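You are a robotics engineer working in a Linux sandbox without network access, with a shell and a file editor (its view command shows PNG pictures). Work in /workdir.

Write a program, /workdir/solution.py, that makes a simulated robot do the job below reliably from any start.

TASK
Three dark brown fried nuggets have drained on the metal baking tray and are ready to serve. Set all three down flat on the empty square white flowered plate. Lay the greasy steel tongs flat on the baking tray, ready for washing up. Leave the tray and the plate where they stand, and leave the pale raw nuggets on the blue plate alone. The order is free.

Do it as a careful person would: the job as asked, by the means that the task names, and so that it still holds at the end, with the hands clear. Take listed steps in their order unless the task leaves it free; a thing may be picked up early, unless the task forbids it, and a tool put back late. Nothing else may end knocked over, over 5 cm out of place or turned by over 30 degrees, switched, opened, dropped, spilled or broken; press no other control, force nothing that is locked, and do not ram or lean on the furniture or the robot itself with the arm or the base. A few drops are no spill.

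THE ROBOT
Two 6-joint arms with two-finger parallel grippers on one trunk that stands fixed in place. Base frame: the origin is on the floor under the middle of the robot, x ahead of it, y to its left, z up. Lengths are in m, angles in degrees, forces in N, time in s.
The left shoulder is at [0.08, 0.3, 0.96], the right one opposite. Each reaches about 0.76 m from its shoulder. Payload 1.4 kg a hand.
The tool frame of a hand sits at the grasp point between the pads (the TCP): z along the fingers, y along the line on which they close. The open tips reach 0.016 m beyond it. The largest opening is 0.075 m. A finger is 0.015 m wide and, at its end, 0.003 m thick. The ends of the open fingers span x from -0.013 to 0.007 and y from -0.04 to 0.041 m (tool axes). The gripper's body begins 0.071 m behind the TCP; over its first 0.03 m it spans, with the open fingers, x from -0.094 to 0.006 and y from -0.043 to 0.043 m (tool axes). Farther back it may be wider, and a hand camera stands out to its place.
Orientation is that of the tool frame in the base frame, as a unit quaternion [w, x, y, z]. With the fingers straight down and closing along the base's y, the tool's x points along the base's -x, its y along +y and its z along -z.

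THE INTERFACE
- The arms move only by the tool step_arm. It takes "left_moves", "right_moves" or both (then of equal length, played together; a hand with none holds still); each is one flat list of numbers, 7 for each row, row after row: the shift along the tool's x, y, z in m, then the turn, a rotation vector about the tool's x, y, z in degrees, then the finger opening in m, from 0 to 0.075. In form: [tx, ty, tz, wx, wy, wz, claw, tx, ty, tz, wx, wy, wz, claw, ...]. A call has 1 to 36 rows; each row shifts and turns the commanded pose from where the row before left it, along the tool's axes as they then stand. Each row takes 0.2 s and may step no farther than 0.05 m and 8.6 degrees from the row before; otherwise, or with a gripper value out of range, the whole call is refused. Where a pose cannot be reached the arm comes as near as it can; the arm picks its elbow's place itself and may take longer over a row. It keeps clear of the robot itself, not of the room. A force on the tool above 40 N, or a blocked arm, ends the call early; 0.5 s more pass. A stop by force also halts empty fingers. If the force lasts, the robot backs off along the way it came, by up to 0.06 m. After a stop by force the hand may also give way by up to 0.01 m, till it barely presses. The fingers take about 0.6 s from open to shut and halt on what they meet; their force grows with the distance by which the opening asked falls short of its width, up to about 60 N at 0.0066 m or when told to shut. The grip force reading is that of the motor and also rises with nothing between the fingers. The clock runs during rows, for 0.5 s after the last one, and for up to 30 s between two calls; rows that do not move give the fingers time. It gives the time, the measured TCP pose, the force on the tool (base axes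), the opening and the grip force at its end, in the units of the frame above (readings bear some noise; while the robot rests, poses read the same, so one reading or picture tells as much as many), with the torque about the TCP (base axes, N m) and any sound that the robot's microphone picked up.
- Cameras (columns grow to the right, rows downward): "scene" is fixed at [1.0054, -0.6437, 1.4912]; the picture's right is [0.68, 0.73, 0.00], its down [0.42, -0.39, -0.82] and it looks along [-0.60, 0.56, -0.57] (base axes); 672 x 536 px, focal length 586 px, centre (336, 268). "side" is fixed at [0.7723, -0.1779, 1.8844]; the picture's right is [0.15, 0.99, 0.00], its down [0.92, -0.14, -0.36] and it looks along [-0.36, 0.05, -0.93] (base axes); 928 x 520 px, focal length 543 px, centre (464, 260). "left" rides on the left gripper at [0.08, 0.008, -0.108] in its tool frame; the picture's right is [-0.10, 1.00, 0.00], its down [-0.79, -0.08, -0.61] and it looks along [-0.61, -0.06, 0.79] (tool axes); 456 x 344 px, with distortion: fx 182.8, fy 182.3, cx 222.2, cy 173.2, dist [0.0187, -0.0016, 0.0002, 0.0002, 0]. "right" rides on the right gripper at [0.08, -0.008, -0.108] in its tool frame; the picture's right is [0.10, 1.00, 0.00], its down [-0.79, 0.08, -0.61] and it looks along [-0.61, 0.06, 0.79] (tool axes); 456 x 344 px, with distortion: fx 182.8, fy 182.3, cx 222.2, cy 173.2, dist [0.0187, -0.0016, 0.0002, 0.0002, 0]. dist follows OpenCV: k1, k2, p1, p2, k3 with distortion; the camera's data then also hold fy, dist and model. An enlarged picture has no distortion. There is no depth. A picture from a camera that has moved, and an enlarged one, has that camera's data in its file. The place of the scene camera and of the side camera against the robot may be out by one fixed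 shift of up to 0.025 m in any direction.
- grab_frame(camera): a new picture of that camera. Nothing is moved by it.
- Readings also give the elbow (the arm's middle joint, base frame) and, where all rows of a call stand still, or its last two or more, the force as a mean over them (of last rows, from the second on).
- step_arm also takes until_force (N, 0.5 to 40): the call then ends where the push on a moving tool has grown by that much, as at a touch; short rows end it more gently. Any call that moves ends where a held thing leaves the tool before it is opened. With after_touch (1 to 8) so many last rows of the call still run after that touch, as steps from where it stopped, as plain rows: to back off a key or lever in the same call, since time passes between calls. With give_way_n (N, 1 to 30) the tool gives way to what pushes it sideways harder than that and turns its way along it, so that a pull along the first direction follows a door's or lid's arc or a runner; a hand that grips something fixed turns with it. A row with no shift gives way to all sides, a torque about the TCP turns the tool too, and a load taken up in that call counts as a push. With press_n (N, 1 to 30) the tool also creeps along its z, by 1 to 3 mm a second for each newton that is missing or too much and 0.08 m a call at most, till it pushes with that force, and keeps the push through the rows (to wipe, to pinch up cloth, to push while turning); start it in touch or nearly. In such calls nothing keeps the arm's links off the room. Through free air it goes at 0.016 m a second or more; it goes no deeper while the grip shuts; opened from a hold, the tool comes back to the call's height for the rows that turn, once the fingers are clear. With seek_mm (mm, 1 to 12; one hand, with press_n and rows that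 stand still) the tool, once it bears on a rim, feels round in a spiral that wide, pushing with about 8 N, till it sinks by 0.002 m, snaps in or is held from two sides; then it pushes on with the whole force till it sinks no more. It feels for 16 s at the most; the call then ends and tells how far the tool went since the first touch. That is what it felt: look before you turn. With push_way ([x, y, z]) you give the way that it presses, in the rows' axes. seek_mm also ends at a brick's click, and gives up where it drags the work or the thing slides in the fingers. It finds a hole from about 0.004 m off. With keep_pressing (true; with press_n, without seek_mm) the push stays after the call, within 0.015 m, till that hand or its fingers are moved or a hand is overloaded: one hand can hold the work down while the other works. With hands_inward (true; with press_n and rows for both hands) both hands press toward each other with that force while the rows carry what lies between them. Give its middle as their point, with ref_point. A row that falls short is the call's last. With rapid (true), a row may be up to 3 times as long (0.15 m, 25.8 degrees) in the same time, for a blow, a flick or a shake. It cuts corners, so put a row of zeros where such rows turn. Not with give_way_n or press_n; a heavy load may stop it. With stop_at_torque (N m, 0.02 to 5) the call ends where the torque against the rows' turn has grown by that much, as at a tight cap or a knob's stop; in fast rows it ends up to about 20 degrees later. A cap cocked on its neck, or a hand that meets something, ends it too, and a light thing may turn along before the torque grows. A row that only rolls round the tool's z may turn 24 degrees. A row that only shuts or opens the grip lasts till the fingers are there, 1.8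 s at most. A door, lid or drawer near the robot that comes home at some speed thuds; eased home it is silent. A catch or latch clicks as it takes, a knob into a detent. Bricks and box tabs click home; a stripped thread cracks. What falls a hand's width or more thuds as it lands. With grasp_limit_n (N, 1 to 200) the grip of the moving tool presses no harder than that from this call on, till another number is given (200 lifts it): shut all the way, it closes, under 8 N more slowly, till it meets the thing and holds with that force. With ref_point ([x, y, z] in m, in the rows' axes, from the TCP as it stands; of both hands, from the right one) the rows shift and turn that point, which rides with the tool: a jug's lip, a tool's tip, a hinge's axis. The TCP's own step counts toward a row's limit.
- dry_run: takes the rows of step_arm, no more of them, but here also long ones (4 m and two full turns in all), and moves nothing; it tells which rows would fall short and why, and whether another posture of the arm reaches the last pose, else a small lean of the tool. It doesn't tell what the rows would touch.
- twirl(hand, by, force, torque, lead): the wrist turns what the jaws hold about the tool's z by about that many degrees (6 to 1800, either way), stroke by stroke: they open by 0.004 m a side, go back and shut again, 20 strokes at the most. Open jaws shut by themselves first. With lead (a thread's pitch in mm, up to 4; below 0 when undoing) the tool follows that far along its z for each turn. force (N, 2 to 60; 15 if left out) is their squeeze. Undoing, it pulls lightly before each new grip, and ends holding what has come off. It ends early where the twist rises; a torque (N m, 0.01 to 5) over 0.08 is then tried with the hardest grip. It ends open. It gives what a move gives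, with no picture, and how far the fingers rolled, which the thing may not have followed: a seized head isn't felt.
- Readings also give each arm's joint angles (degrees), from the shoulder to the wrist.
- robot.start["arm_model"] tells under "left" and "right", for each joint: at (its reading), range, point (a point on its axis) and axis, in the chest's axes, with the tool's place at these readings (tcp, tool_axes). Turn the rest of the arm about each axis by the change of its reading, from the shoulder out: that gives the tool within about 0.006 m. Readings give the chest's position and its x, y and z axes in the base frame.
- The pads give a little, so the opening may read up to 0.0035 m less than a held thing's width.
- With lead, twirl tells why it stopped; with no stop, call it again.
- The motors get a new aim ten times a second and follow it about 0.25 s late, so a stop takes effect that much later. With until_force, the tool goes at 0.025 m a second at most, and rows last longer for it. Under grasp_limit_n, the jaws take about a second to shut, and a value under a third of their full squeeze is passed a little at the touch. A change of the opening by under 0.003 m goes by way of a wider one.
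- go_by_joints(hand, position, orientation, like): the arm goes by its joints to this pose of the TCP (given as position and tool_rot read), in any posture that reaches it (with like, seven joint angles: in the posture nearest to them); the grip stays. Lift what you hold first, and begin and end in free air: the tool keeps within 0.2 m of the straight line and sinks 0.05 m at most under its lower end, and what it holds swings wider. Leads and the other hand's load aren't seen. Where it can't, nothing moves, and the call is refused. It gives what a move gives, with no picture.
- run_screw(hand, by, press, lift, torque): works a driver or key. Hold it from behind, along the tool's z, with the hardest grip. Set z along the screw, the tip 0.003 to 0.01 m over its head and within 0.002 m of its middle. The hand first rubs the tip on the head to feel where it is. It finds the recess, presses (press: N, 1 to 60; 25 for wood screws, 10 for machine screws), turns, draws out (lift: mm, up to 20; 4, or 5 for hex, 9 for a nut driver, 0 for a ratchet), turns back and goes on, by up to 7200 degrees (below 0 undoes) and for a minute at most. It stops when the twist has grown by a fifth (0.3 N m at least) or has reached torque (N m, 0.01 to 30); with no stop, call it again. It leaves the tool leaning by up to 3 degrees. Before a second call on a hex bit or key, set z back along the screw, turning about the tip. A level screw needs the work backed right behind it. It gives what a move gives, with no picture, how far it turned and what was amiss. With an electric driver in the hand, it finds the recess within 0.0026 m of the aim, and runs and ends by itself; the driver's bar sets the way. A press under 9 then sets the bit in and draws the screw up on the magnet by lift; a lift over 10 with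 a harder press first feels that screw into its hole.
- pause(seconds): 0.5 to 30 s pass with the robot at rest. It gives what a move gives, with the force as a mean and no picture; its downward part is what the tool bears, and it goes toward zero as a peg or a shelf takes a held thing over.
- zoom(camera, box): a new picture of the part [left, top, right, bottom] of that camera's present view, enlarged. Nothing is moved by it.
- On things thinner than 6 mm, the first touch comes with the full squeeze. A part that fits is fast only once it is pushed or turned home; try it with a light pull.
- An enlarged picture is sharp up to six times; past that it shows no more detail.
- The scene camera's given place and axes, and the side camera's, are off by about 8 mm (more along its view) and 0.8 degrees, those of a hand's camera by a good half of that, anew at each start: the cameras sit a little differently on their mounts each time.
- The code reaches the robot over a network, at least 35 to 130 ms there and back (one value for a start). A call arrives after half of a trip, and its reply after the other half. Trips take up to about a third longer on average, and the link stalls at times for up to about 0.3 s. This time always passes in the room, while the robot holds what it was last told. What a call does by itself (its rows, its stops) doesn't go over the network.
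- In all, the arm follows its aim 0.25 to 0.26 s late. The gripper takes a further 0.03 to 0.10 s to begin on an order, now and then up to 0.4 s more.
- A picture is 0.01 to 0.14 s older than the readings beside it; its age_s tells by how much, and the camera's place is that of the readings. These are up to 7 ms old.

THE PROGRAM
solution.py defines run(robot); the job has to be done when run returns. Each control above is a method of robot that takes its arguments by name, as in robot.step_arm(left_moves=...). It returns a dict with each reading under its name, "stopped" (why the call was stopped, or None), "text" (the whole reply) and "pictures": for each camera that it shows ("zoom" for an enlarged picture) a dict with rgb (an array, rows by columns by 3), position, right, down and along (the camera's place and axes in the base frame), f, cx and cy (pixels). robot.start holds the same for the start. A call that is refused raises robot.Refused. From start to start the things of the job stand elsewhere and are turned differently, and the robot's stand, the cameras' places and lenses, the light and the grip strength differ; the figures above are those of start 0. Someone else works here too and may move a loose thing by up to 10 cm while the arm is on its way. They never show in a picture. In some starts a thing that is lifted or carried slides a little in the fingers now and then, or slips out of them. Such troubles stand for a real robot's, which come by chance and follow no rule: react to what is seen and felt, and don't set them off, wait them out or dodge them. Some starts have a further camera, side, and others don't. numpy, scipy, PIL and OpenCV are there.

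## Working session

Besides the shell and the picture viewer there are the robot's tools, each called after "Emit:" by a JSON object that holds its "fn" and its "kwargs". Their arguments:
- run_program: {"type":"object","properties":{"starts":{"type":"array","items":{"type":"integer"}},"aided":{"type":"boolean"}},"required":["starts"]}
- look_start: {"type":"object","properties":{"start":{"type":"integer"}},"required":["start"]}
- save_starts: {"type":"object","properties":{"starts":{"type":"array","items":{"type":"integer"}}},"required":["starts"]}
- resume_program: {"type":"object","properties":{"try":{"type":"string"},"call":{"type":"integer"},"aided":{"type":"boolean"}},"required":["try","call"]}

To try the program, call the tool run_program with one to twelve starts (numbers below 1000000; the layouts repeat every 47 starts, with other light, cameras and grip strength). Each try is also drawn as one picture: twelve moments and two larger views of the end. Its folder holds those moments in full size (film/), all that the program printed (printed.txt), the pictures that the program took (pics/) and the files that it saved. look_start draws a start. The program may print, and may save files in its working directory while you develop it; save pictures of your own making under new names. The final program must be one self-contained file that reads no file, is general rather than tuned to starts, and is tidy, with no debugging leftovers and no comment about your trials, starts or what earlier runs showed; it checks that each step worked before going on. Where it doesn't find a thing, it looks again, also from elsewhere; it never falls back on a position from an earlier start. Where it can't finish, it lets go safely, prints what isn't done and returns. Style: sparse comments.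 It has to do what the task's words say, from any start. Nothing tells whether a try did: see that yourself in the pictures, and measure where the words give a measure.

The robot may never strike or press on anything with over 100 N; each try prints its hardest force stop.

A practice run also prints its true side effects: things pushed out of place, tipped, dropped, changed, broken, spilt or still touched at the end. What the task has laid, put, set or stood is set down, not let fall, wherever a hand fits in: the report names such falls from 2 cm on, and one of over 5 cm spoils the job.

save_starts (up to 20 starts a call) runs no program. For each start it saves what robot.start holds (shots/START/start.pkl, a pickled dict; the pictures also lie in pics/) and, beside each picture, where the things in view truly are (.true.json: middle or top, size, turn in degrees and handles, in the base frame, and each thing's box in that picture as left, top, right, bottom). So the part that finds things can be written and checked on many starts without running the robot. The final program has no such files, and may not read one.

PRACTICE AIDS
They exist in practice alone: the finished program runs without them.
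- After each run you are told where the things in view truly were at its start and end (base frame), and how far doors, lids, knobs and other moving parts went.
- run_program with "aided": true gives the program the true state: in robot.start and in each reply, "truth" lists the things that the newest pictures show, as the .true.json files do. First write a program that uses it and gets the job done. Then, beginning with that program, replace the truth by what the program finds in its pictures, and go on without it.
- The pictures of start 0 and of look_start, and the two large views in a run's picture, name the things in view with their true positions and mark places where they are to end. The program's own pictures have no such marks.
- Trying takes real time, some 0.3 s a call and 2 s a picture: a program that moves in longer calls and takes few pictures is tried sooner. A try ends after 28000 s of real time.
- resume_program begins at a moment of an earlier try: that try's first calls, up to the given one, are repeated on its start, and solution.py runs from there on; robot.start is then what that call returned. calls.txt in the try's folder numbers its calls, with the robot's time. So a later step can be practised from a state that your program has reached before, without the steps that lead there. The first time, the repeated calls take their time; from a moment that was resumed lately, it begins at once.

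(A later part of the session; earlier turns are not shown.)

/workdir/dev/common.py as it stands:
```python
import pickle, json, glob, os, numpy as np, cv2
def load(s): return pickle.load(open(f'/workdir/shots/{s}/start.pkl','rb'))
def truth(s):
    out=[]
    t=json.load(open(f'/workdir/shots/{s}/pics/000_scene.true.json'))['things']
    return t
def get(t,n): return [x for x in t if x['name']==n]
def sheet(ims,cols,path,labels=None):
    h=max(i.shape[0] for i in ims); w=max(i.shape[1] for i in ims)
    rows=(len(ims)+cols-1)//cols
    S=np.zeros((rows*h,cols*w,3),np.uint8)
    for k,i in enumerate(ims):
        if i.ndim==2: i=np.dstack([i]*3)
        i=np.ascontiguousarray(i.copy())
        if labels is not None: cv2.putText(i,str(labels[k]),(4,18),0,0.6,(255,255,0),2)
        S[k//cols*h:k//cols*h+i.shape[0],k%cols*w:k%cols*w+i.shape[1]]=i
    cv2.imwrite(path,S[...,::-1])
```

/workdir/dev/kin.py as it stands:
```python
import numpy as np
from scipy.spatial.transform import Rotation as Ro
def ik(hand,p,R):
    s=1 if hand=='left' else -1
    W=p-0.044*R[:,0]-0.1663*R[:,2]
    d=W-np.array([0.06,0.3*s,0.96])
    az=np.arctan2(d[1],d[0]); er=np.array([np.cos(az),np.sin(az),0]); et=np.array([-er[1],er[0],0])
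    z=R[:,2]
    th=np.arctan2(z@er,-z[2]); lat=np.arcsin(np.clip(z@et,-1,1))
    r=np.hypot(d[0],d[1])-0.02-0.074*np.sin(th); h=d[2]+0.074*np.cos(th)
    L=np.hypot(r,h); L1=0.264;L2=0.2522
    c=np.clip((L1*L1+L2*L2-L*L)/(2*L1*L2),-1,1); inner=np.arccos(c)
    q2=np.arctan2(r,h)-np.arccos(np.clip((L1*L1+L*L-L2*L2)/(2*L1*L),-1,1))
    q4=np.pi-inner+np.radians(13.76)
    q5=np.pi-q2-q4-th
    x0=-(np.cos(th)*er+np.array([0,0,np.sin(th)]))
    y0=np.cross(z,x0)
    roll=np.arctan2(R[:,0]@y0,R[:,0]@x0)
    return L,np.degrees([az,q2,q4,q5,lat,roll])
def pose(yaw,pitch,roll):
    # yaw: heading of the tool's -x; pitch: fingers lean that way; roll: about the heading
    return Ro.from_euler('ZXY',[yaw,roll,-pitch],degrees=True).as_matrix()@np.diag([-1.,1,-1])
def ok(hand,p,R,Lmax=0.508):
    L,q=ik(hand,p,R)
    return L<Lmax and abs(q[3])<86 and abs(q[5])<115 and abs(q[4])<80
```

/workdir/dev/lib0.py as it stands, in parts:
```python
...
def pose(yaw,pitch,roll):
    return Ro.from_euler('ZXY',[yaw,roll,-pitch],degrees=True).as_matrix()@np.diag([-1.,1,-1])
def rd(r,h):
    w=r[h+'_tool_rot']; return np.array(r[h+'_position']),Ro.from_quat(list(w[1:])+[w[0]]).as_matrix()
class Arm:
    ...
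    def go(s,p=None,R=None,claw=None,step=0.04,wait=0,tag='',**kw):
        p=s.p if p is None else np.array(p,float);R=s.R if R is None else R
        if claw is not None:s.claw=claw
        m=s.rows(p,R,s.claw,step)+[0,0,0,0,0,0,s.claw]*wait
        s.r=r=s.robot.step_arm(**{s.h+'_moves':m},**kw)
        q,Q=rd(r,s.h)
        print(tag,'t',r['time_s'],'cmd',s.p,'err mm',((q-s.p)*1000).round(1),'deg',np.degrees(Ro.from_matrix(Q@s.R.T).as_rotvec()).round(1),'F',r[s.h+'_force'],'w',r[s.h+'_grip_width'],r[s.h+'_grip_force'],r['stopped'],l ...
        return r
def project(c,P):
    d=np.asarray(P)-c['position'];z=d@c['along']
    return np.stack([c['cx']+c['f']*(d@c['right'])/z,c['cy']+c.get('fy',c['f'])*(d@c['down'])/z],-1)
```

Emit:
{"fn": "run_program", "kwargs": {"starts": [0], "aided": true}}

```text
start 0: the program crashed; ended at 4 s after 5 calls; force stops 0; side effects: none; picture: runs/004_start0/film.png
truly, at the start (base frame, m): fried chicken nugget middle [0.39, -0.13, 0.934], turned -90.0 degrees; nugget plate top [0.488, -0.424, 0.919], turned -2.0 degrees; fried chicken nugget middle [0.41, -0.03, 0.933], turned -90.0 degrees; fried chicken nugget middle [0.49, -0.1, 0.933], turned -90.0 degrees; tongs middle [0.67, 0.15, 0.928], turned 23.0 degrees; baking sheet top [0.5, -0.08, 0.918], turned 0.0 degrees; tea towel middle [0.499, 0.46, 0.917]; square flowered plate middle [0.488, -0.424, 0.929], turned -2.0 degrees; kitchen scale tare button middle [0.669, 0.325, 0.933], slid to -0.0 (shut 0.0, open 0.002); baking tray middle [0.5, -0.08, 0.923], turned 0.0 degrees
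truly, at the end (base frame, m): fried chicken nugget middle [0.39, -0.13, 0.934], turned -90.0 degrees; nugget plate top [0.488, -0.424, 0.919], turned -2.0 degrees; fried chicken nugget middle [0.41, -0.03, 0.933], turned -90.0 degrees; fried chicken nugget middle [0.49, -0.1, 0.933], turned -90.0 degrees; tongs middle [0.67, 0.15, 0.928], turned 23.0 degrees; baking sheet top [0.5, -0.08, 0.918], turned 0.0 degrees; square flowered plate middle [0.488, -0.424, 0.929], turned -2.0 degrees; baking tray middle [0.5, -0.08, 0.923], turned 0.0 degrees; tea towel middle [0.499, 0.46, 0.917]; raw chicken nugget middle [0.7, -0.42, 0.933], turned -89.0 degrees; kitchen scale tare button middle [0.669, 0.325, 0.933], slid to -0.0 (shut 0.0, open 0.002); raw chicken nugget middle [0.742, -0.386, 0.933], turned 94.0 degrees; raw chicken nugget middle [0.742, -0.454, 0.933], turned -93.0 degrees; dinner plate middle [0.765, -0.42, 0.926], turned -90.0 degrees; raw chicken nugget middle [0.79, -0.386, 0.933], turned -87.0 degrees
truly, parts that move: kitchen scale tare button slides from 0 (shut) to 2 (open) mm: -0 at the start, -0 to -0 on the way, -0 at the end
 t 0.9 cmd [ 0.3  -0.42  1.1 ] err mm [-61.5 -39.9 -65.8] deg [ 0.1 -0.3 -0.2] F [-1.2, -0.6, -1.5] w 0.075 0.1 None []
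time_s: 0.9
left_position: [0.3055, 0.2978, 1.0328]
left_tool_rot: [0.0, 0.005, 1.0, -0.003]
left_force: [-0.3, -0.3, 0.5]
left_ft_torque: [0.02, 0.01, -0.02]
left_grip_width: 0.0752
left_grip_force: 0.0
left_joint angles: [0.3, 4.9, 0.0, 87.5, 87.7, 89.6, -0.3]
left_elbow: [0.1032, 0.2999, 1.223]
right_position: [0.2385, -0.4599, 1.0342]
right_tool_rot: [0.003, 0.002, 1.0, 0.001]
right_force: [-1.2, -0.6, -1.5]
right_ft_torque: [-0.03, -0.03, -0.04]
right_grip_width: 0.075
right_grip_force: 0.1
right_joint angles: [-35.9, 1.4, 0.0, 90.7, 87.7, 89.7, -35.7]
right_elbow: [0.0806, -0.3141, 1.2234]
right hand out of reach, approached as far as the arm can: row 1 (row 1: joint 4 at its end (1 is at the shoulder); short by 0.032 m and 0.0 degrees)
right joints allow a turn about the tool's z of: [150.0, -60.0]
chest position: [-0.0001, 0.0, 0.9602]
chest axes: [[1.0, 0.0, 0.0], [0.0, 1.0, 0.0], [0.0, 0.0, 1.0]]
['stopped', 'text', 'time_s', 'left_position', 'left_tool_rot', 'left_force', 'left_ft_torque', 'left_grip_width', 'left_grip_force', 'left_joint angles', 'left_elbow', 'right_position', 'right_tool_rot', 'right_force', 'right_ft_torque', 'right_grip_width', 'right_grip_force', 'right_joint angles', 'right_elbow', 'right hand out of reach, approached as far as the arm can', "right joints allow a turn about the tool's z of", 'chest position', 'chest axes', 'truth', 'pictures']
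 t 2.6 cmd [ 0.42 -0.25  1.05] err mm [-62.5 -40.5 -63.5] deg [ 0.6 -0.2 -0.1] F [-5.6, -0.2, -3.4] w 0.075 0.1 None []
 t 3.4 cmd [ 0.42 -0.25  1.05] err mm [-62.4 -40.6 -63.5] deg [ 0.6 -0.2 -0.1] F [-3.4, -0.4, -1.6] w 0.075 0.1 None []
 t 4.2 cmd [ 0.42 -0.25  1.05] err mm [-62.3 -40.6 -63.5] deg [ 0.6 -0.2 -0.1] F [-4.3, 0.0, -1.3] w 0.075 0.0 None []
Traceback (most recent call last):
  File "solution.py", line 39, in run
    z()
    ~^^
  File "solution.py", line 38, in z
    print({k:(v.shape if k=='rgb' else v) for k,v in r['pictures']['zoom'].items()},r['time_s'])
                                                                                    ~^^^^^^^^^^
KeyError: 'time_s'
```

```bash
cd /workdir; cat dev/lib0.py > solution.py; cat >> solution.py <<'EOF'
def run(robot):
    a=Arm(robot,'right')
    r=a.go([0.3,-0.42,1.02],pose(0,0,0))
    r=a.go([0.42,-0.25,1.02],pose(0,0,0))
    a.go();a.go()
    def z():
        c=robot.start['pictures']['scene'];u=project(c,a.p-0.07*a.R[:,2])
        r=robot.zoom(camera='scene',box=[int(u[0]-110),int(u[1]-100),int(u[0]+110),int(u[1]+100)])
        print({k:(v.shape if k=='rgb' else v) for k,v in r['pictures']['zoom'].items()},r['text'],list(r))
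    z()
    a.go(R=pose(45,0,0));z()
    a.go(R=pose(90,0,0));z()
    a.go(R=pose(-45,0,0));z()
    a.go(R=pose(-45,0,0),claw=0.0,wait=4);z()
    a.go([0.48,-0.1,1.02],pose(0,5,0),claw=0.075)
    r=robot.grab_frame(camera='right');print(r['text'],list(r))
    r=robot.zoom(camera='right',box=[0,0,456,344]);print({k:(v.shape if k=='rgb' else v) for k,v in r['pictures']['zoom'].items()})
    r=robot.zoom(camera='right',box=[130,80,330,230]);print({k:(v.shape if k=='rgb' else v) for k,v in r['pictures']['zoom'].items()})
    r=robot.dry_run(right_moves=[-0.3,0,0,0,0,0,0.075]);print(r)
    for i in range(6): a.go(a.p+[0,0,-0.005])
    for i in range(6): a.go(a.p+[0,0,0.005])
    for i in range(4): a.go(a.p+[0,0.003,0])
    for i in range(4): a.go(a.p+[0,-0.003,0])
    for i in range(4): a.go(a.p+[-0.003,0,0])
EOF
```

```text
(no output)
```

Emit:
{"fn": "run_program", "kwargs": {"starts": [0], "aided": true}}

```text
start 0: the program ran to its end; ended at 34 s after 42 calls; force stops 0; side effects: none; picture: runs/005_start0/film.png
truly, at the start (base frame, m): fried chicken nugget middle [0.39, -0.13, 0.934], turned -90.0 degrees; nugget plate top [0.488, -0.424, 0.919], turned -2.0 degrees; fried chicken nugget middle [0.41, -0.03, 0.933], turned -90.0 degrees; fried chicken nugget middle [0.49, -0.1, 0.933], turned -90.0 degrees; tongs middle [0.67, 0.15, 0.928], turned 23.0 degrees; baking sheet top [0.5, -0.08, 0.918], turned 0.0 degrees; tea towel middle [0.499, 0.46, 0.917]; square flowered plate middle [0.488, -0.424, 0.929], turned -2.0 degrees; kitchen scale tare button middle [0.669, 0.325, 0.933], slid to -0.0 (shut 0.0, open 0.002); baking tray middle [0.5, -0.08, 0.923], turned 0.0 degrees
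truly, at the end (base frame, m): fried chicken nugget middle [0.39, -0.13, 0.934], turned -90.0 degrees; nugget plate top [0.488, -0.424, 0.919], turned -2.0 degrees; fried chicken nugget middle [0.41, -0.03, 0.933], turned -90.0 degrees; fried chicken nugget middle [0.49, -0.1, 0.933], turned -90.0 degrees; tongs middle [0.67, 0.15, 0.928], turned 23.0 degrees; baking sheet top [0.5, -0.08, 0.918], turned 0.0 degrees; baking tray middle [0.5, -0.08, 0.923], turned 0.0 degrees; square flowered plate middle [0.488, -0.424, 0.929], turned -2.0 degrees; tea towel middle [0.499, 0.46, 0.917]; raw chicken nugget middle [0.7, -0.42, 0.933], turned -89.0 degrees; kitchen scale tare button middle [0.669, 0.325, 0.933], slid to -0.0 (shut 0.0, open 0.002); raw chicken nugget middle [0.742, -0.386, 0.933], turned 94.0 degrees; raw chicken nugget middle [0.742, -0.454, 0.933], turned -93.0 degrees; dinner plate middle [0.765, -0.42, 0.926], turned -90.0 degrees; raw chicken nugget middle [0.79, -0.386, 0.933], turned -87.0 degrees
truly, parts that move: kitchen scale tare button slides from 0 (shut) to 2 (open) mm: -0 at the start, -0 to -0 on the way, -0 at the end
 0.48  -0.1    0.995] err mm [-61.6 -99.8  -7.7] deg [  0.8   1.1 -10.2] F [1.0, -0.3, 0.4] w 0.0748 0.1 None []
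 t 20.4 cmd [ 0.48 -0.1   0.99] err mm [-61.4 -99.4  -8.1] deg [  0.8   1.1 -10.1] F [7.3, 1.6, 2.5] w 0.0748 0.0 None []
 t 21.1 cmd [ 0.48  -0.1    0.995] err mm [-61.5 -99.6  -7.9] deg [  0.8   1.1 -10.2] F [-2.3, -1.2, -2.1] w 0.0748 0.0 None []
 t 21.9 cmd [ 0.48 -0.1   1.  ] err mm [-61.5 -99.4  -6.6] deg [  0.9   0.9 -10.2] F [-2.6, -1.0, -3.2] w 0.0748 0.0 None []
 t 22.7 cmd [ 0.48  -0.1    1.005] err mm [ -62.  -100.    -6.2] deg [  0.9   0.6 -10.2] F [4.0, 0.8, 0.7] w 0.0748 0.0 None []
 t 23.4 cmd [ 0.48 -0.1   1.01] err mm [ -62.7 -100.    -7.1] deg [  0.9   0.6 -10.2] F [-3.9, -0.7, -2.9] w 0.0748 0.1 None []
 t 24.2 cmd [ 0.48  -0.1    1.015] err mm [ -62.8 -100.2   -4.7] deg [  1.    0.3 -10.1] F [-3.4, -1.6, -3.3] w 0.0748 0.1 None []
 t 25.0 cmd [ 0.48 -0.1   1.02] err mm [ -62.1 -100.1   -2.8] deg [  1.2  -0.1 -10.1] F [-1.4, -0.3, -0.4] w 0.0748 0.1 None []
 t 25.7 cmd [ 0.48  -0.097  1.02 ] err mm [ -62.1 -102.    -3.3] deg [  1.1   0.1 -10.1] F [-5.6, -2.8, -3.4] w 0.0748 0.0 None []
 t 26.5 cmd [ 0.48  -0.094  1.02 ] err mm [ -61.3 -101.5   -3.9] deg [ 1.1  0.1 -9.8] F [-4.7, -2.2, -2.5] w 0.0748 0.2 None []
 t 27.3 cmd [ 0.48  -0.091  1.02 ] err mm [ -61.8 -101.8   -4.2] deg [ 1.1  0.3 -9.8] F [-5.0, -2.2, -2.4] w 0.0748 0.1 None []
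 t 28.0 cmd [ 0.48  -0.088  1.02 ] err mm [ -61.2 -101.    -4. ] deg [ 1.2  0.2 -9.8] F [-2.0, -1.7, -1.1] w 0.0748 0.0 None []
 t 28.8 cmd [ 0.48  -0.091  1.02 ] err mm [-61.1 -99.8  -4. ] deg [ 0.8  0.2 -9.8] F [1.4, 0.5, 0.8] w 0.0748 0.1 None []
 t 29.6 cmd [ 0.48  -0.094  1.02 ] err mm [-61.7 -98.2  -5.6] deg [  0.8   0.4 -10. ] F [3.6, 1.6, 1.7] w 0.0748 0.1 None []
 t 30.3 cmd [ 0.48  -0.097  1.02 ] err mm [-61.1 -97.3  -5.6] deg [ 0.7  0.5 -9.8] F [3.7, 2.1, 2.8] w 0.0748 0.0 None []
 t 31.1 cmd [ 0.48 -0.1   1.02] err mm [-61.4 -98.4  -7.3] deg [  0.5   0.7 -10. ] F [4.3, 1.4, 1.7] w 0.0748 0.1 None []
 t 31.9 cmd [ 0.477 -0.1    1.02 ] err mm [-61.8 -98.4  -7.6] deg [  0.4   0.9 -10. ] F [7.1, 1.8, 3.0] w 0.0748 0.0 None []
 t 32.6 cmd [ 0.474 -0.1    1.02 ] err mm [-61.1 -98.1  -6.5] deg [ 0.4  0.9 -9.9] F [4.8, 1.6, 2.6] w 0.0748 0.1 None []
 t 33.4 cmd [ 0.471 -0.1    1.02 ] err mm [-61.1 -98.7  -7.7] deg [ 0.4  0.9 -9.7] F [6.8, 1.9, 3.1] w 0.0748 0.1 None []
 t 34.1 cmd [ 0.468 -0.1    1.02 ] err mm [-60.4 -97.8  -7.5] deg [ 0.4  0.9 -9.7] F [6.1, 0.9, 1.7] w 0.0748 0.0 None []
```

```bash
cd /workdir; head -c 5500 runs/005_start0/printed.txt | cut -c1-600; ls runs/005_start0 runs/005_start0/*/; head -20 runs/005_start0/calls.txt | cut -c1-200
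```

```text
 t 1.0 cmd [ 0.3  -0.42  1.02] err mm [-1.3  1.   2.1] deg [ 0.2 -0.1  0.3] F [-4.6, 0.5, -3.1] w 0.075 0.1 None []
 t 2.4 cmd [ 0.42 -0.25  1.02] err mm [-48.6 -64.7  -0.2] deg [ 0.5 -0.3  0.3] F [-4.5, -0.5, -2.2] w 0.075 0.1 None []
 t 3.2 cmd [ 0.42 -0.25  1.02] err mm [-48.6 -64.7  -0.2] deg [ 0.5 -0.3  0.3] F [-4.7, 0.5, -2.6] w 0.075 0.1 None []
 t 4.0 cmd [ 0.42 -0.25  1.02] err mm [-48.5 -64.7  -0.2] deg [ 0.5 -0.3  0.3] F [-3.9, 0.8, -1.6] w 0.075 0.0 None []
{'position': array([ 1.0054, -0.6437,  1.4912]), 'right': array([0.6842, 0.7293, 0.    ]), 'down': array([ 0.4158, -0.3901, -0.8216]), 'along': array([-0.5992,  0.5621, -0.5701]), 'f': 1570.8, 'cx': 561.1, 'cy': 402.0, 'age_s': 0.077, 'rgb': (536, 672, 3)} 2.68 times; it has an f, cx and cy of its own ['stopped', 'text', '2.68 times; it has an f, cx and cy of its own', 'truth', 'pictures']
 t 5.8 cmd [ 0.42 -0.25  1.02] err mm [-47.2 -66.4  -3.7] deg [ 0.1  0.  -0.2] F [7.0, 0.5, 3.0] w 0.075 0.0 None []
{'position': array([ 1.0054, -0.6437,  1.4912]), 'right': array([0.6842, 0.7293, 0.    ]), 'down': array([ 0.4158, -0.3901, -0.8216]), 'along': array([-0.5992,  0.5621, -0.5701]), 'f': 1570.8, 'cx': 561.1, 'cy': 402.0, 'age_s': 0.066, 'rgb': (536, 672, 3)} 2.68 times; it has an f, cx and cy of its own ['stopped', 'text', '2.68 times; it has an f, cx and cy of its own', 'truth', 'pictures']
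 t 7.6 cmd [ 0.42 -0.25  1.02] err mm [-47.2 -66.1  -3.7] deg [-0.   0.2 -0.6] F [-1.9, -0.9, -1.8] w 0.075 0.1 None []
{'position': array([ 1.0054, -0.6437,  1.4912]), 'right': array([0.6842, 0.7293, 0.    ]), 'down': array([ 0.4158, -0.3901, -0.8216]), 'along': array([-0.5992,  0.5621, -0.5701]), 'f': 1570.8, 'cx': 561.1, 'cy': 402.0, 'age_s': 0.111, 'rgb': (536, 672, 3)} 2.68 times; it has an f, cx and cy of its own ['stopped', 'text', '2.68 times; it has an f, cx and cy of its own', 'truth', 'pictures']
 t 11.7 cmd [ 0.42 -0.25  1.02] err mm [-47.5 -65.6  -4.1] deg [0.  0.1 0.4] F [3.4, 0.0, -0.9] w 0.075 0.1 None []
{'position': array([ 1.0054, -0.6437,  1.4912]), 'right': array([0.6842, 0.7293, 0.    ]), 'down': array([ 0.4158, -0.3901, -0.8216]), 'along': array([-0.5992,  0.5621, -0.5701]), 'f': 1570.8, 'cx': 561.1, 'cy': 402.0, 'age_s': 0.118, 'rgb': (536, 672, 3)} 2.68 times; it has an f, cx and cy of its own ['stopped', 'text', '2.68 times; it has an f, cx and cy of its own', 'truth', 'pictures']
 t 13.8 cmd [ 0.42 -0.25  1.02] err mm [-47.4 -65.6  -4.3] deg [-0.1  0.   0.3] F [-0.2, -0.9, -1.2] w 0.0 43.8 None []
{'position': array([ 1.0054, -0.6437,  1.4912]), 'right': array([0.6842, 0.7293, 0.    ]), 'down': array([ 0.4158, -0.3901, -0.8216]), 'along': array([-0.5992,  0.5621, -0.5701]), 'f': 1570.8, 'cx': 561.1, 'cy': 402.0, 'age_s': 0.118, 'rgb': (536, 672, 3)} 2.68 times; it has an f, cx and cy of its own ['stopped', 'text', '2.68 times; it has an f, cx and cy of its own', 'truth', 'pictures']
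 t 15.4 cmd [ 0.48 -0.1   1.02] err mm [ -64.  -101.    -2.4] deg [  1.1   0.2 -10.2] F [-8.3, -1.5, -4.9] w 0.0748 0.1 None []
taken ['stopped', 'text', 'taken', 'truth', 'pictures']
{'position': array([ 0.3273, -0.1948,  1.1192]), 'right': array([0.081 , 0.9967, 0.0102]), 'down': array([ 0.7342, -0.0665,  0.6756]), 'along': array([ 0.6741, -0.0473, -0.7372]), 'f': 186.6, 'cx': 222.9, 'cy': 174.6, 'age_s': 0.029, 'rgb': (347, 456, 3)}
{'position': array([ 0.3273, -0.1945,  1.1193]), 'right': array([0.0801, 0.9967, 0.0102]), 'down': array([ 0.7341, -0.0659,  0.6758]), 'along': array([ 0.6743, -0.0467, -0.737 ]), 'f': 419.1, 'cx': 210.4, 'cy': 214.8, 'age_s': 0.032, 'rgb': (347, 456, 3)}
{'stopped': None, 'text': 'right hand would fall short: row 1 (row 1: joint 4 at its end (1 is at the shoulder); short by 0.296 m and 0.0 degrees; no clear posture reaches the last pose from here)', 'right hand would fall short': 'row 1 (row 1: joint 4 at its end (1 is at the shoulder); short by 0.296 m and 0.0 degrees; no clear posture reaches the last pose from here)', 'truth': [{'name': 'fried chicken nugget', 'centre': [0.39, -0.13, 0.934], 'size': [0.077, 0.051, 0.032], 'yaw': -90.0, 'tilt': 0, 'foot_top_z': [0.918, 0.95]}, {'name': 'nugget plate', 'top': [0.488, -0.424, 0.919], 'size': [
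runs/005_start0:
calls.txt
film
film.png
pics
printed.txt
solution.py

runs/005_start0/film/:
00_0s.png
01_6s.png
02_6s.png
03_12s.png
04_17s.png
05_17s.png
06_23s.png
07_23s.png
08_28s.png
09_33s.png
10_33s.png
11_34s.png

runs/005_start0/pics/:
000_left.json
000_left.png
000_right.json
000_right.png
000_scene.json
000_scene.png
000_side.json
000_side.png
005_zoom.json
005_zoom.png
008_zoom.json
008_zoom.png
010_zoom.json
010_zoom.png
013_zoom.json
013_zoom.png
015_zoom.json
015_zoom.png
017_right.json
017_right.png
018_zoom.json
018_zoom.png
019_zoom.json
019_zoom.png
1 1.0 s step_arm
2 2.4 s step_arm
3 3.2 s step_arm
4 4.0 s step_arm
5 4.0 s zoom
6 5.8 s step_arm
7 5.9 s zoom
8 7.6 s step_arm
9 7.7 s zoom
10 11.7 s step_arm
11 11.8 s zoom
12 13.8 s step_arm
13 13.8 s zoom
14 15.4 s step_arm
15 15.4 s grab_frame
16 15.5 s zoom
17 15.6 s zoom
18 15.7 s dry_run
19 16.4 s step_arm
20 17.2 s step_arm
```

```bash
cd /workdir/dev; python3 -c "
from common import *
f=sorted(glob.glob('../runs/005_start0/pics/*zoom.png'))
ims=[cv2.imread(x)[...,::-1] for x in f]
ims=[(255*(i/255.)**0.6).astype(np.uint8) for i in ims[:5]]+[cv2.resize(ims[-1],None,fx=1.45,fy=1.45)]
sheet(ims,3,'../view/a.png')
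"
```

```text
(no output)
```

View /workdir/view/a.png

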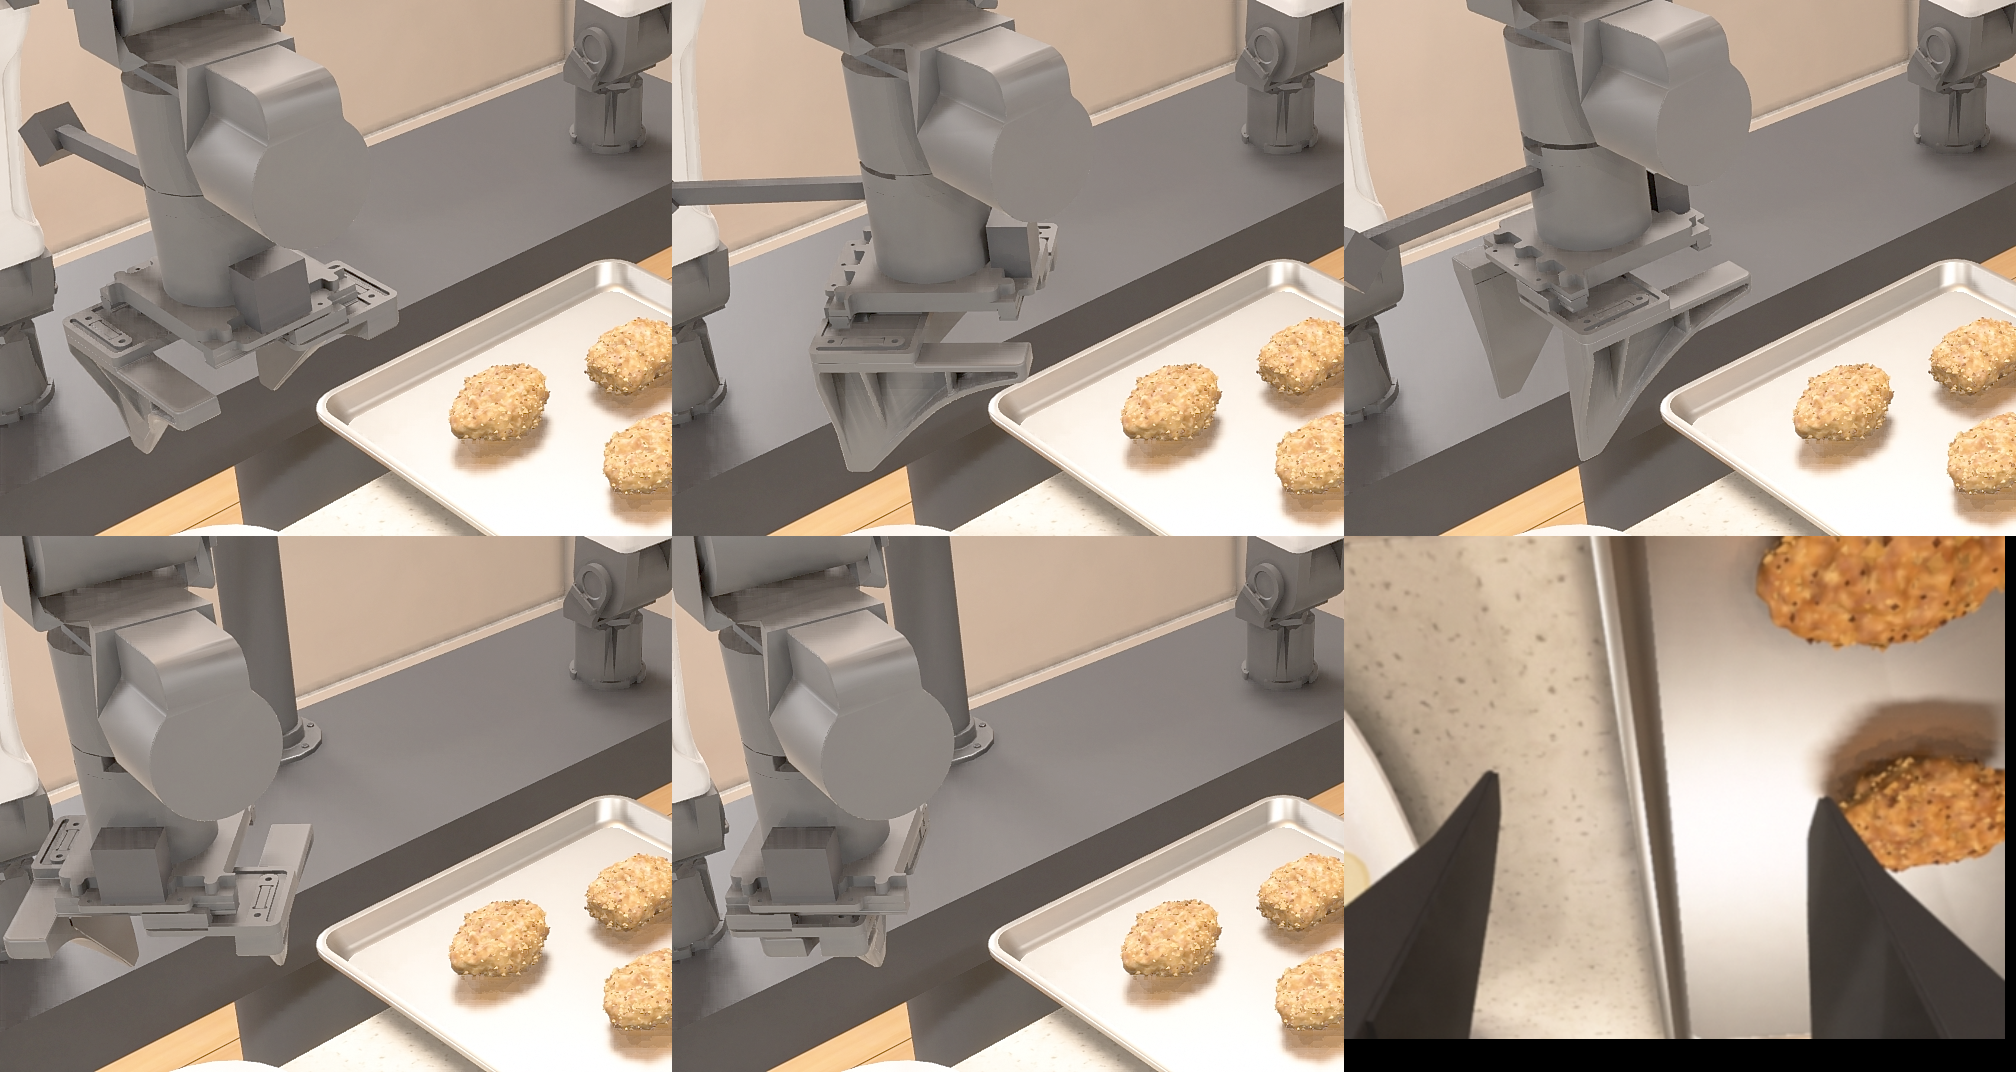

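```bash
cd /workdir; cat dev/lib0.py > solution.py; tail -n +3 dev/kin.py >> solution.py; cat >> solution.py <<'EOF'
def run(robot):
    a=Arm(robot,'right')
    c=robot.start['pictures']['side']
    a.go([0.3,-0.42,1.02],pose(0,0,0))
    def z(tag,c,cam):
        u=project(c,a.p-0.08*a.R[:,2]-0.02*a.R[:,0])
        r=robot.zoom(camera=cam,box=[int(u[0]-125),int(u[1]-100),int(u[0]+125),int(u[1]+100)])
        pickle.dump((r['pictures']['zoom'],rd(a.r,'right')),open(tag+'.pkl','wb'))
    c=robot.start['pictures']['scene']
    p=np.array([0.52,-0.2,1.07])
    v=p-c['position'];v/=np.linalg.norm(v)
    a.go([0.45,-0.25,1.07],pose(0,25,0))
    for tag,ax,sg in [('y',1,1),('x',0,1)]:
        best=None
        for ang in range(0,360,3):
            e1=np.cross(v,[0,0,1]);e1/=np.linalg.norm(e1);e2=np.cross(v,e1)
            zz=np.cos(np.radians(ang))*e1+np.sin(np.radians(ang))*e2
            R=np.stack([np.cross(sg*v,zz),sg*v,zz],1) if ax==1 else np.stack([sg*v,np.cross(zz,sg*v),zz],1)
            if ok('right',p,R) and (best is None or zz[2]<best[2,2]): best=R
        print(tag,best,ik('right',p,best))
        a.go([0.45,-0.22,1.07],pose(0,35,0))
        r=a.go(p,best);print([k for k in r if 'reach' in k])
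        z(tag,c,'scene')
EOF
```

```text
(no output)
```

Emit:
{"fn": "run_program", "kwargs": {"starts": [0]}}

```text
start 0: the program ran to its end; ended at 10 s after 8 calls; force stops 0; side effects: none; picture: runs/006_start0/film.png
truly, at the start (base frame, m): fried chicken nugget middle [0.39, -0.13, 0.934], turned -90.0 degrees; nugget plate top [0.488, -0.424, 0.919], turned -2.0 degrees; fried chicken nugget middle [0.41, -0.03, 0.933], turned -90.0 degrees; fried chicken nugget middle [0.49, -0.1, 0.933], turned -90.0 degrees; tongs middle [0.67, 0.15, 0.928], turned 23.0 degrees; baking sheet top [0.5, -0.08, 0.918], turned 0.0 degrees; tea towel middle [0.499, 0.46, 0.917]; square flowered plate middle [0.488, -0.424, 0.929], turned -2.0 degrees; kitchen scale tare button middle [0.669, 0.325, 0.933], slid to -0.0 (shut 0.0, open 0.002); baking tray middle [0.5, -0.08, 0.923], turned 0.0 degrees
truly, at the end (base frame, m): fried chicken nugget middle [0.39, -0.13, 0.934], turned -90.0 degrees; nugget plate top [0.488, -0.424, 0.919], turned -2.0 degrees; fried chicken nugget middle [0.41, -0.03, 0.933], turned -90.0 degrees; fried chicken nugget middle [0.49, -0.1, 0.933], turned -90.0 degrees; tongs middle [0.67, 0.15, 0.928], turned 23.0 degrees; baking sheet top [0.5, -0.08, 0.918], turned 0.0 degrees; baking tray middle [0.5, -0.08, 0.923], turned 0.0 degrees; square flowered plate middle [0.488, -0.424, 0.929], turned -2.0 degrees; tea towel middle [0.499, 0.46, 0.917]; raw chicken nugget middle [0.7, -0.42, 0.933], turned -89.0 degrees; raw chicken nugget middle [0.742, -0.386, 0.933], turned 94.0 degrees; raw chicken nugget middle [0.79, -0.386, 0.933], turned -87.0 degrees; dinner plate middle [0.765, -0.42, 0.926],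 turned -90.0 degrees; raw chicken nugget middle [0.742, -0.454, 0.933], turned -93.0 degrees; kitchen scale tare button middle [0.669, 0.325, 0.933], slid to -0.0 (shut 0.0, open 0.002); raw chicken nugget middle [0.791, -0.455, 0.932], turned 87.0 degrees
truly, parts that move: kitchen scale tare button slides from 0 (shut) to 2 (open) mm: -0 at the start, -0 to -0 on the way, -0 at the end
 t 1.0 cmd [ 0.3  -0.42  1.02] err mm [-1.3  1.   2.1] deg [ 0.2 -0.1  0.3] F [-4.6, 0.5, -3.1] w 0.075 0.1 None []
 t 2.8 cmd [ 0.45 -0.25  1.07] err mm [-3.5 -0.4  0.8] deg [0.1 0.2 0.2] F [-7.1, -2.2, -5.2] w 0.075 0.1 None []
y [[-0.6041 -0.6215  0.4987]
 [-0.7859  0.5681 -0.2439]
 [-0.1317 -0.5393 -0.8317]] (np.float64(0.5062064851765444), array([ 23.4571,  39.4626,  36.351 ,  80.7578, -24.9804, -32.0124]))
 t 3.8 cmd [ 0.45 -0.22  1.07] err mm [ 1.4 -0.3 -0.4] deg [0.2 0.4 0.5] F [5.6, 1.2, 4.7] w 0.075 0.1 None []
 t 6.0 cmd [ 0.52 -0.2   1.07] err mm [-1.6 -1.1  1.2] deg [ 0.6 -0.4 -0.2] F [-11.0, -6.0, -7.1] w 0.075 0.1 None []
[]
x [[-0.6215  0.6041  0.4987]
 [ 0.5681  0.7859 -0.2439]
 [-0.5393  0.1317 -0.8317]] (np.float64(0.49969125554023053), array([ 15.9485,  33.1888,  42.8267,  77.6047, -21.8138,  50.5672]))
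 t 8.3 cmd [ 0.45 -0.22  1.07] err mm [-0.2  0.4 -2.6] deg [-0.6  0.4  0.3] F [5.6, 2.2, 4.5] w 0.075 0.0 None []
 t 9.9 cmd [ 0.52 -0.2   1.07] err mm [-1.8 -0.4  2. ] deg [ 0.2 -0.1  0.1] F [-5.9, -2.3, -4.1] w 0.075 0.0 None []
[]
```

```bash
cd /workdir/dev; ls ../runs/006_start0; python3 -c "
from common import *
from lib0 import *
ims=[]
for tag,ax in [('y',0),('x',1)]:
    f=glob.glob('../runs/006_start0/**/'+tag+'.pkl',recursive=True)[0]
    c,(p,R)=pickle.load(open(f,'rb'))
    S=3000;u,v=np.meshgrid(np.arange(900),np.arange(800))
    A=(u-450)/S;Z=(v-700)/S
    P=p+A[...,None]*R[:,ax]+Z[...,None]*R[:,2]
    uv=project(c,P).astype(np.float32)
    im=cv2.remap(c['rgb'],uv[...,0],uv[...,1],cv2.INTER_CUBIC)
    im=(255*(im/255.)**0.6).astype(np.uint8)
    for k in range(-14,15,2):
        cv2.line(im,(450+k*30,0),(450+k*30,799),(255,0,0) if k==0 else (0,160,255),1);cv2.putText(im,str(k),(450+k*30,15),0,.5,(255,0,0))
    for k in range(-22,4,2):
        cv2.line(im,(0,700+k*30),(899,700+k*30),(255,0,0) if k==0 else (0,160,255),1);cv2.putText(im,str(k),(0,700+k*30),0,.5,(255,0,0))
    ims.append(im)
sheet(ims,2,'../view/a.png')
"
```

```text
calls.txt
film
film.png
pics
printed.txt
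solution.py
x.pkl
y.pkl
```

View /workdir/view/a.png

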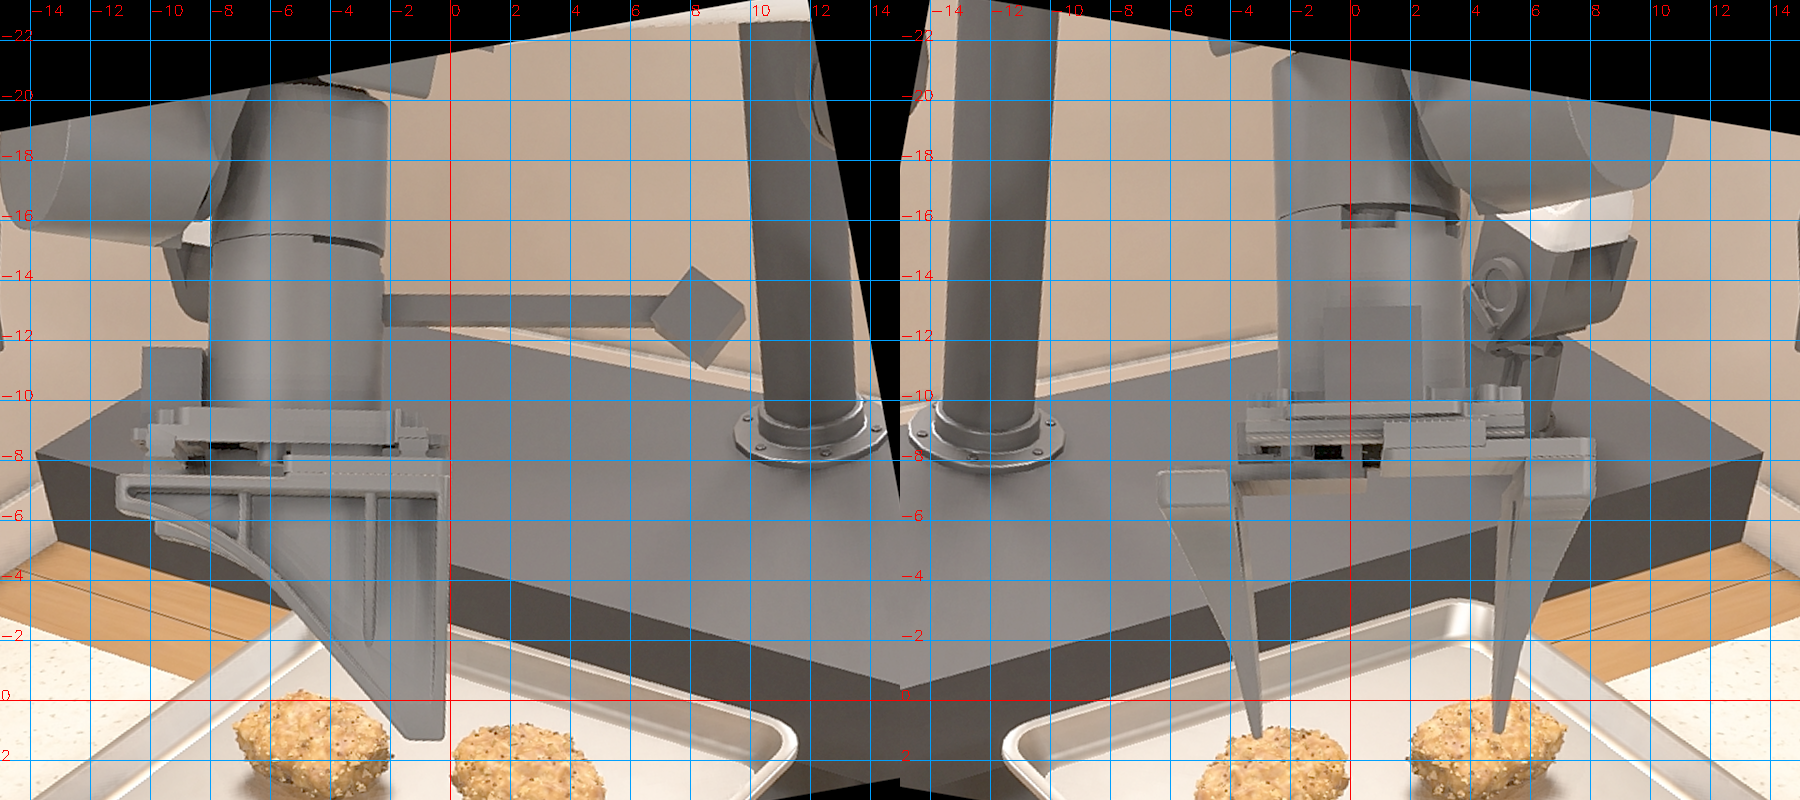

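```bash
cd /workdir
cat dev/lib0.py > solution.py; cat >> solution.py <<'EOF'
def run(robot):
    T=robot.start['truth'];out={'truth':T}
    for cam in ['side','scene']:
        c=robot.start['pictures'][cam]
        for k,t in enumerate(T):
            if t['name'] in('tongs','square flowered plate','baking tray','fried chicken nugget'):
                P=np.array(t['centre']);u=project(c,P);h=c['f']/np.linalg.norm(P-c['position'])*(t['size'][0]*0.6+0.03)
                H,W=c['rgb'].shape[:2]
                r=robot.zoom(camera=cam,box=[int(max(0,u[0]-h)),int(max(0,u[1]-h)),int(min(W,u[0]+h)),int(min(H,u[1]+h))])
                out[cam,k]=r['pictures']['zoom']
    pickle.dump(out,open('z.pkl','wb'))
EOF
```

```text
(no output)
```

Emit:
{"fn": "run_program", "kwargs": {"starts": [9,1], "aided": true}}

```text
start 9: the program ran to its end; ended at 2 s after 12 calls; force stops 0; side effects: none; picture: runs/007_start9/film.png
truly, at the start (base frame, m): fried chicken nugget middle [0.49, -0.08, 0.934], turned -90.0 degrees; nugget plate top [0.605, -0.31, 0.919], turned -90.0 degrees; fried chicken nugget middle [0.51, 0.02, 0.933], turned -90.0 degrees; fried chicken nugget middle [0.59, -0.05, 0.933], turned -90.0 degrees; tongs middle [0.692, 0.253, 0.928], turned -15.0 degrees; baking sheet top [0.6, -0.03, 0.918], turned 0.0 degrees; tea towel middle [0.599, 0.51, 0.917]; square flowered plate middle [0.605, -0.31, 0.929], turned -90.0 degrees; kitchen scale tare button middle [0.769, 0.375, 0.933], slid to -0.0 (shut 0.0, open 0.002); baking tray middle [0.6, -0.03, 0.923], turned 0.0 degrees; left cupboard door middle [0.522, 0.245, 0.513], turned to 0.0 degrees (shut 0.0, open 108.0); right cupboard door middle [0.522, -0.211, 0.513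], turned to 0.0 degrees (shut 0.0, open 108.0)
truly, at the end (base frame, m): fried chicken nugget middle [0.49, -0.08, 0.934], turned -90.0 degrees; nugget plate top [0.605, -0.31, 0.919], turned -90.0 degrees; fried chicken nugget middle [0.51, 0.02, 0.933], turned -90.0 degrees; fried chicken nugget middle [0.59, -0.05, 0.933], turned -90.0 degrees; tongs middle [0.692, 0.253, 0.928], turned -15.0 degrees; baking sheet top [0.6, -0.03, 0.918], turned 0.0 degrees; tea towel middle [0.599, 0.51, 0.917]; square flowered plate middle [0.605, -0.31, 0.929], turned -90.0 degrees; kitchen scale tare button middle [0.769, 0.375, 0.933], slid to -0.0 (shut 0.0, open 0.002); baking tray middle [0.6, -0.03, 0.923], turned 0.0 degrees; left cupboard door middle [0.522, 0.245, 0.513], turned to 0.0 degrees (shut 0.0, open 108.0); right cupboard door middle [0.522, -0.211, 0.513], turned to 0.0 degrees (shut 0.0, open 108.0)
truly, parts that move: kitchen scale tare button slides from 0 (shut) to 2 (open) mm: -0 at the start, -0 to -0 on the way, -0 at the end; left cupboard door turns from 0 (shut) to 108 (open) degrees: 0 at the start, 0 to 0 on the way, 0 at the end; right cupboard door turns from 0 (shut) to 108 (open) degrees: 0 at the start, 0 to 0 on the way, 0 at the end

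start 1: the program ran to its end; ended at 2 s after 12 calls; force stops 0; side effects: none; picture: runs/007_start1/film.png
truly, at the start (base frame, m): fried chicken nugget middle [0.49, -0.03, 0.934], turned -90.0 degrees; nugget plate top [0.605, -0.26, 0.919], turned -90.0 degrees; fried chicken nugget middle [0.51, 0.07, 0.933], turned -90.0 degrees; fried chicken nugget middle [0.59, 0.0, 0.933], turned -90.0 degrees; tongs middle [0.681, 0.227, 0.928], turned 167.0 degrees; baking sheet top [0.6, 0.02, 0.918], turned 0.0 degrees; square flowered plate middle [0.605, -0.26, 0.929], turned -90.0 degrees; tea towel middle [0.599, 0.56, 0.917]; baking tray middle [0.6, 0.02, 0.923], turned 0.0 degrees; left cupboard door middle [0.522, 0.295, 0.513], turned to 0.0 degrees (shut 0.0, open 108.0); kitchen scale tare button middle [0.769, 0.425, 0.933], slid to -0.0 (shut 0.0, open 0.002)
truly, at the end (base frame, m): fried chicken nugget middle [0.49, -0.03, 0.934], turned -90.0 degrees; nugget plate top [0.605, -0.26, 0.919], turned -90.0 degrees; fried chicken nugget middle [0.51, 0.07, 0.933], turned -90.0 degrees; fried chicken nugget middle [0.59, 0.0, 0.933], turned -90.0 degrees; tongs middle [0.681, 0.227, 0.928], turned 167.0 degrees; baking sheet top [0.6, 0.02, 0.918], turned 0.0 degrees; square flowered plate middle [0.605, -0.26, 0.929], turned -90.0 degrees; tea towel middle [0.599, 0.56, 0.917]; baking tray middle [0.6, 0.02, 0.923], turned 0.0 degrees; left cupboard door middle [0.522, 0.295, 0.513], turned to 0.0 degrees (shut 0.0, open 108.0); kitchen scale tare button middle [0.769, 0.425, 0.933], slid to -0.0 (shut 0.0, open 0.002)
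truly, parts that move: left cupboard door turns from 0 (shut) to 108 (open) degrees: 0 at the start, 0 to 0 on the way, 0 at the end; kitchen scale tare button slides from 0 (shut) to 2 (open) mm: -0 at the start, -0 to -0 on the way, -0 at the end
```

```bash
cd /workdir/dev; python3 -c "
from common import *
from lib0 import *
def rect(c,P0,ex,ey,w,h,S,grid=0.02):
    u,v=np.meshgrid(np.arange(int(w*S)),np.arange(int(h*S)))
    P=P0+((u/S-w/2))[...,None]*ex+((h/2-v/S))[...,None]*ey
    uv=project(c,P).astype(np.float32)
    im=cv2.remap(c['rgb'],uv[...,0],uv[...,1],cv2.INTER_CUBIC)
    for k in range(-20,21):
        x=int((w/2+k*grid)*S);y=int((h/2-k*grid)*S)
        cv2.line(im,(x,0),(x,12 if k else 2000),(255,0,0),1);cv2.putText(im,str(int(round(k*grid*100))),(x,25),0,.4,(255,0,0))
        cv2.line(im,(0,y),(12 if k else 2000,y),(255,0,0),1);cv2.putText(im,str(int(round(k*grid*100))),(12,y),0,.4,(255,0,0))
    return im
A=[];B=[]
for s in [9,1]:
    o=pickle.load(open(f'../runs/007_start{s}/z.pkl','rb'))
    for k,t in enumerate(o['truth']):
        if ('side',k) not in o: continue
        y=np.radians(t['yaw']);ex=np.array([np.cos(y),np.sin(y),0]);ey=np.array([-ex[1],ex[0],0]);P=np.array(t['centre'])
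        if t['name']=='tongs':
            A.append(rect(o['side',k],P+[0,0,.008],ex,ey,0.38,0.14,2500))
            A.append(rect(o['scene',k],P,ex,np.array([0,0,1.]) if s==9 else ey,0.38,0.14,2500))
        if 'plate' in t['name']: B.append(rect(o['side',k],P+[0,0,.015],ex,ey,0.3,0.3,2100))
        if 'tray' in t['name'] and s==9: B.append(rect(o['side',k],P+[0,0,.009],ex,ey,0.42,0.3,1500))
sheet(A,2,'../view/a.png');sheet(B,3,'../view/b.png')
a=cv2.imread('../view/a.png');b=cv2.imread('../view/b.png');cv2.imwrite('../view/a.png',np.vstack([a[:,:1890],b[:,:1890]]))
"
```

```text
(no output)
```

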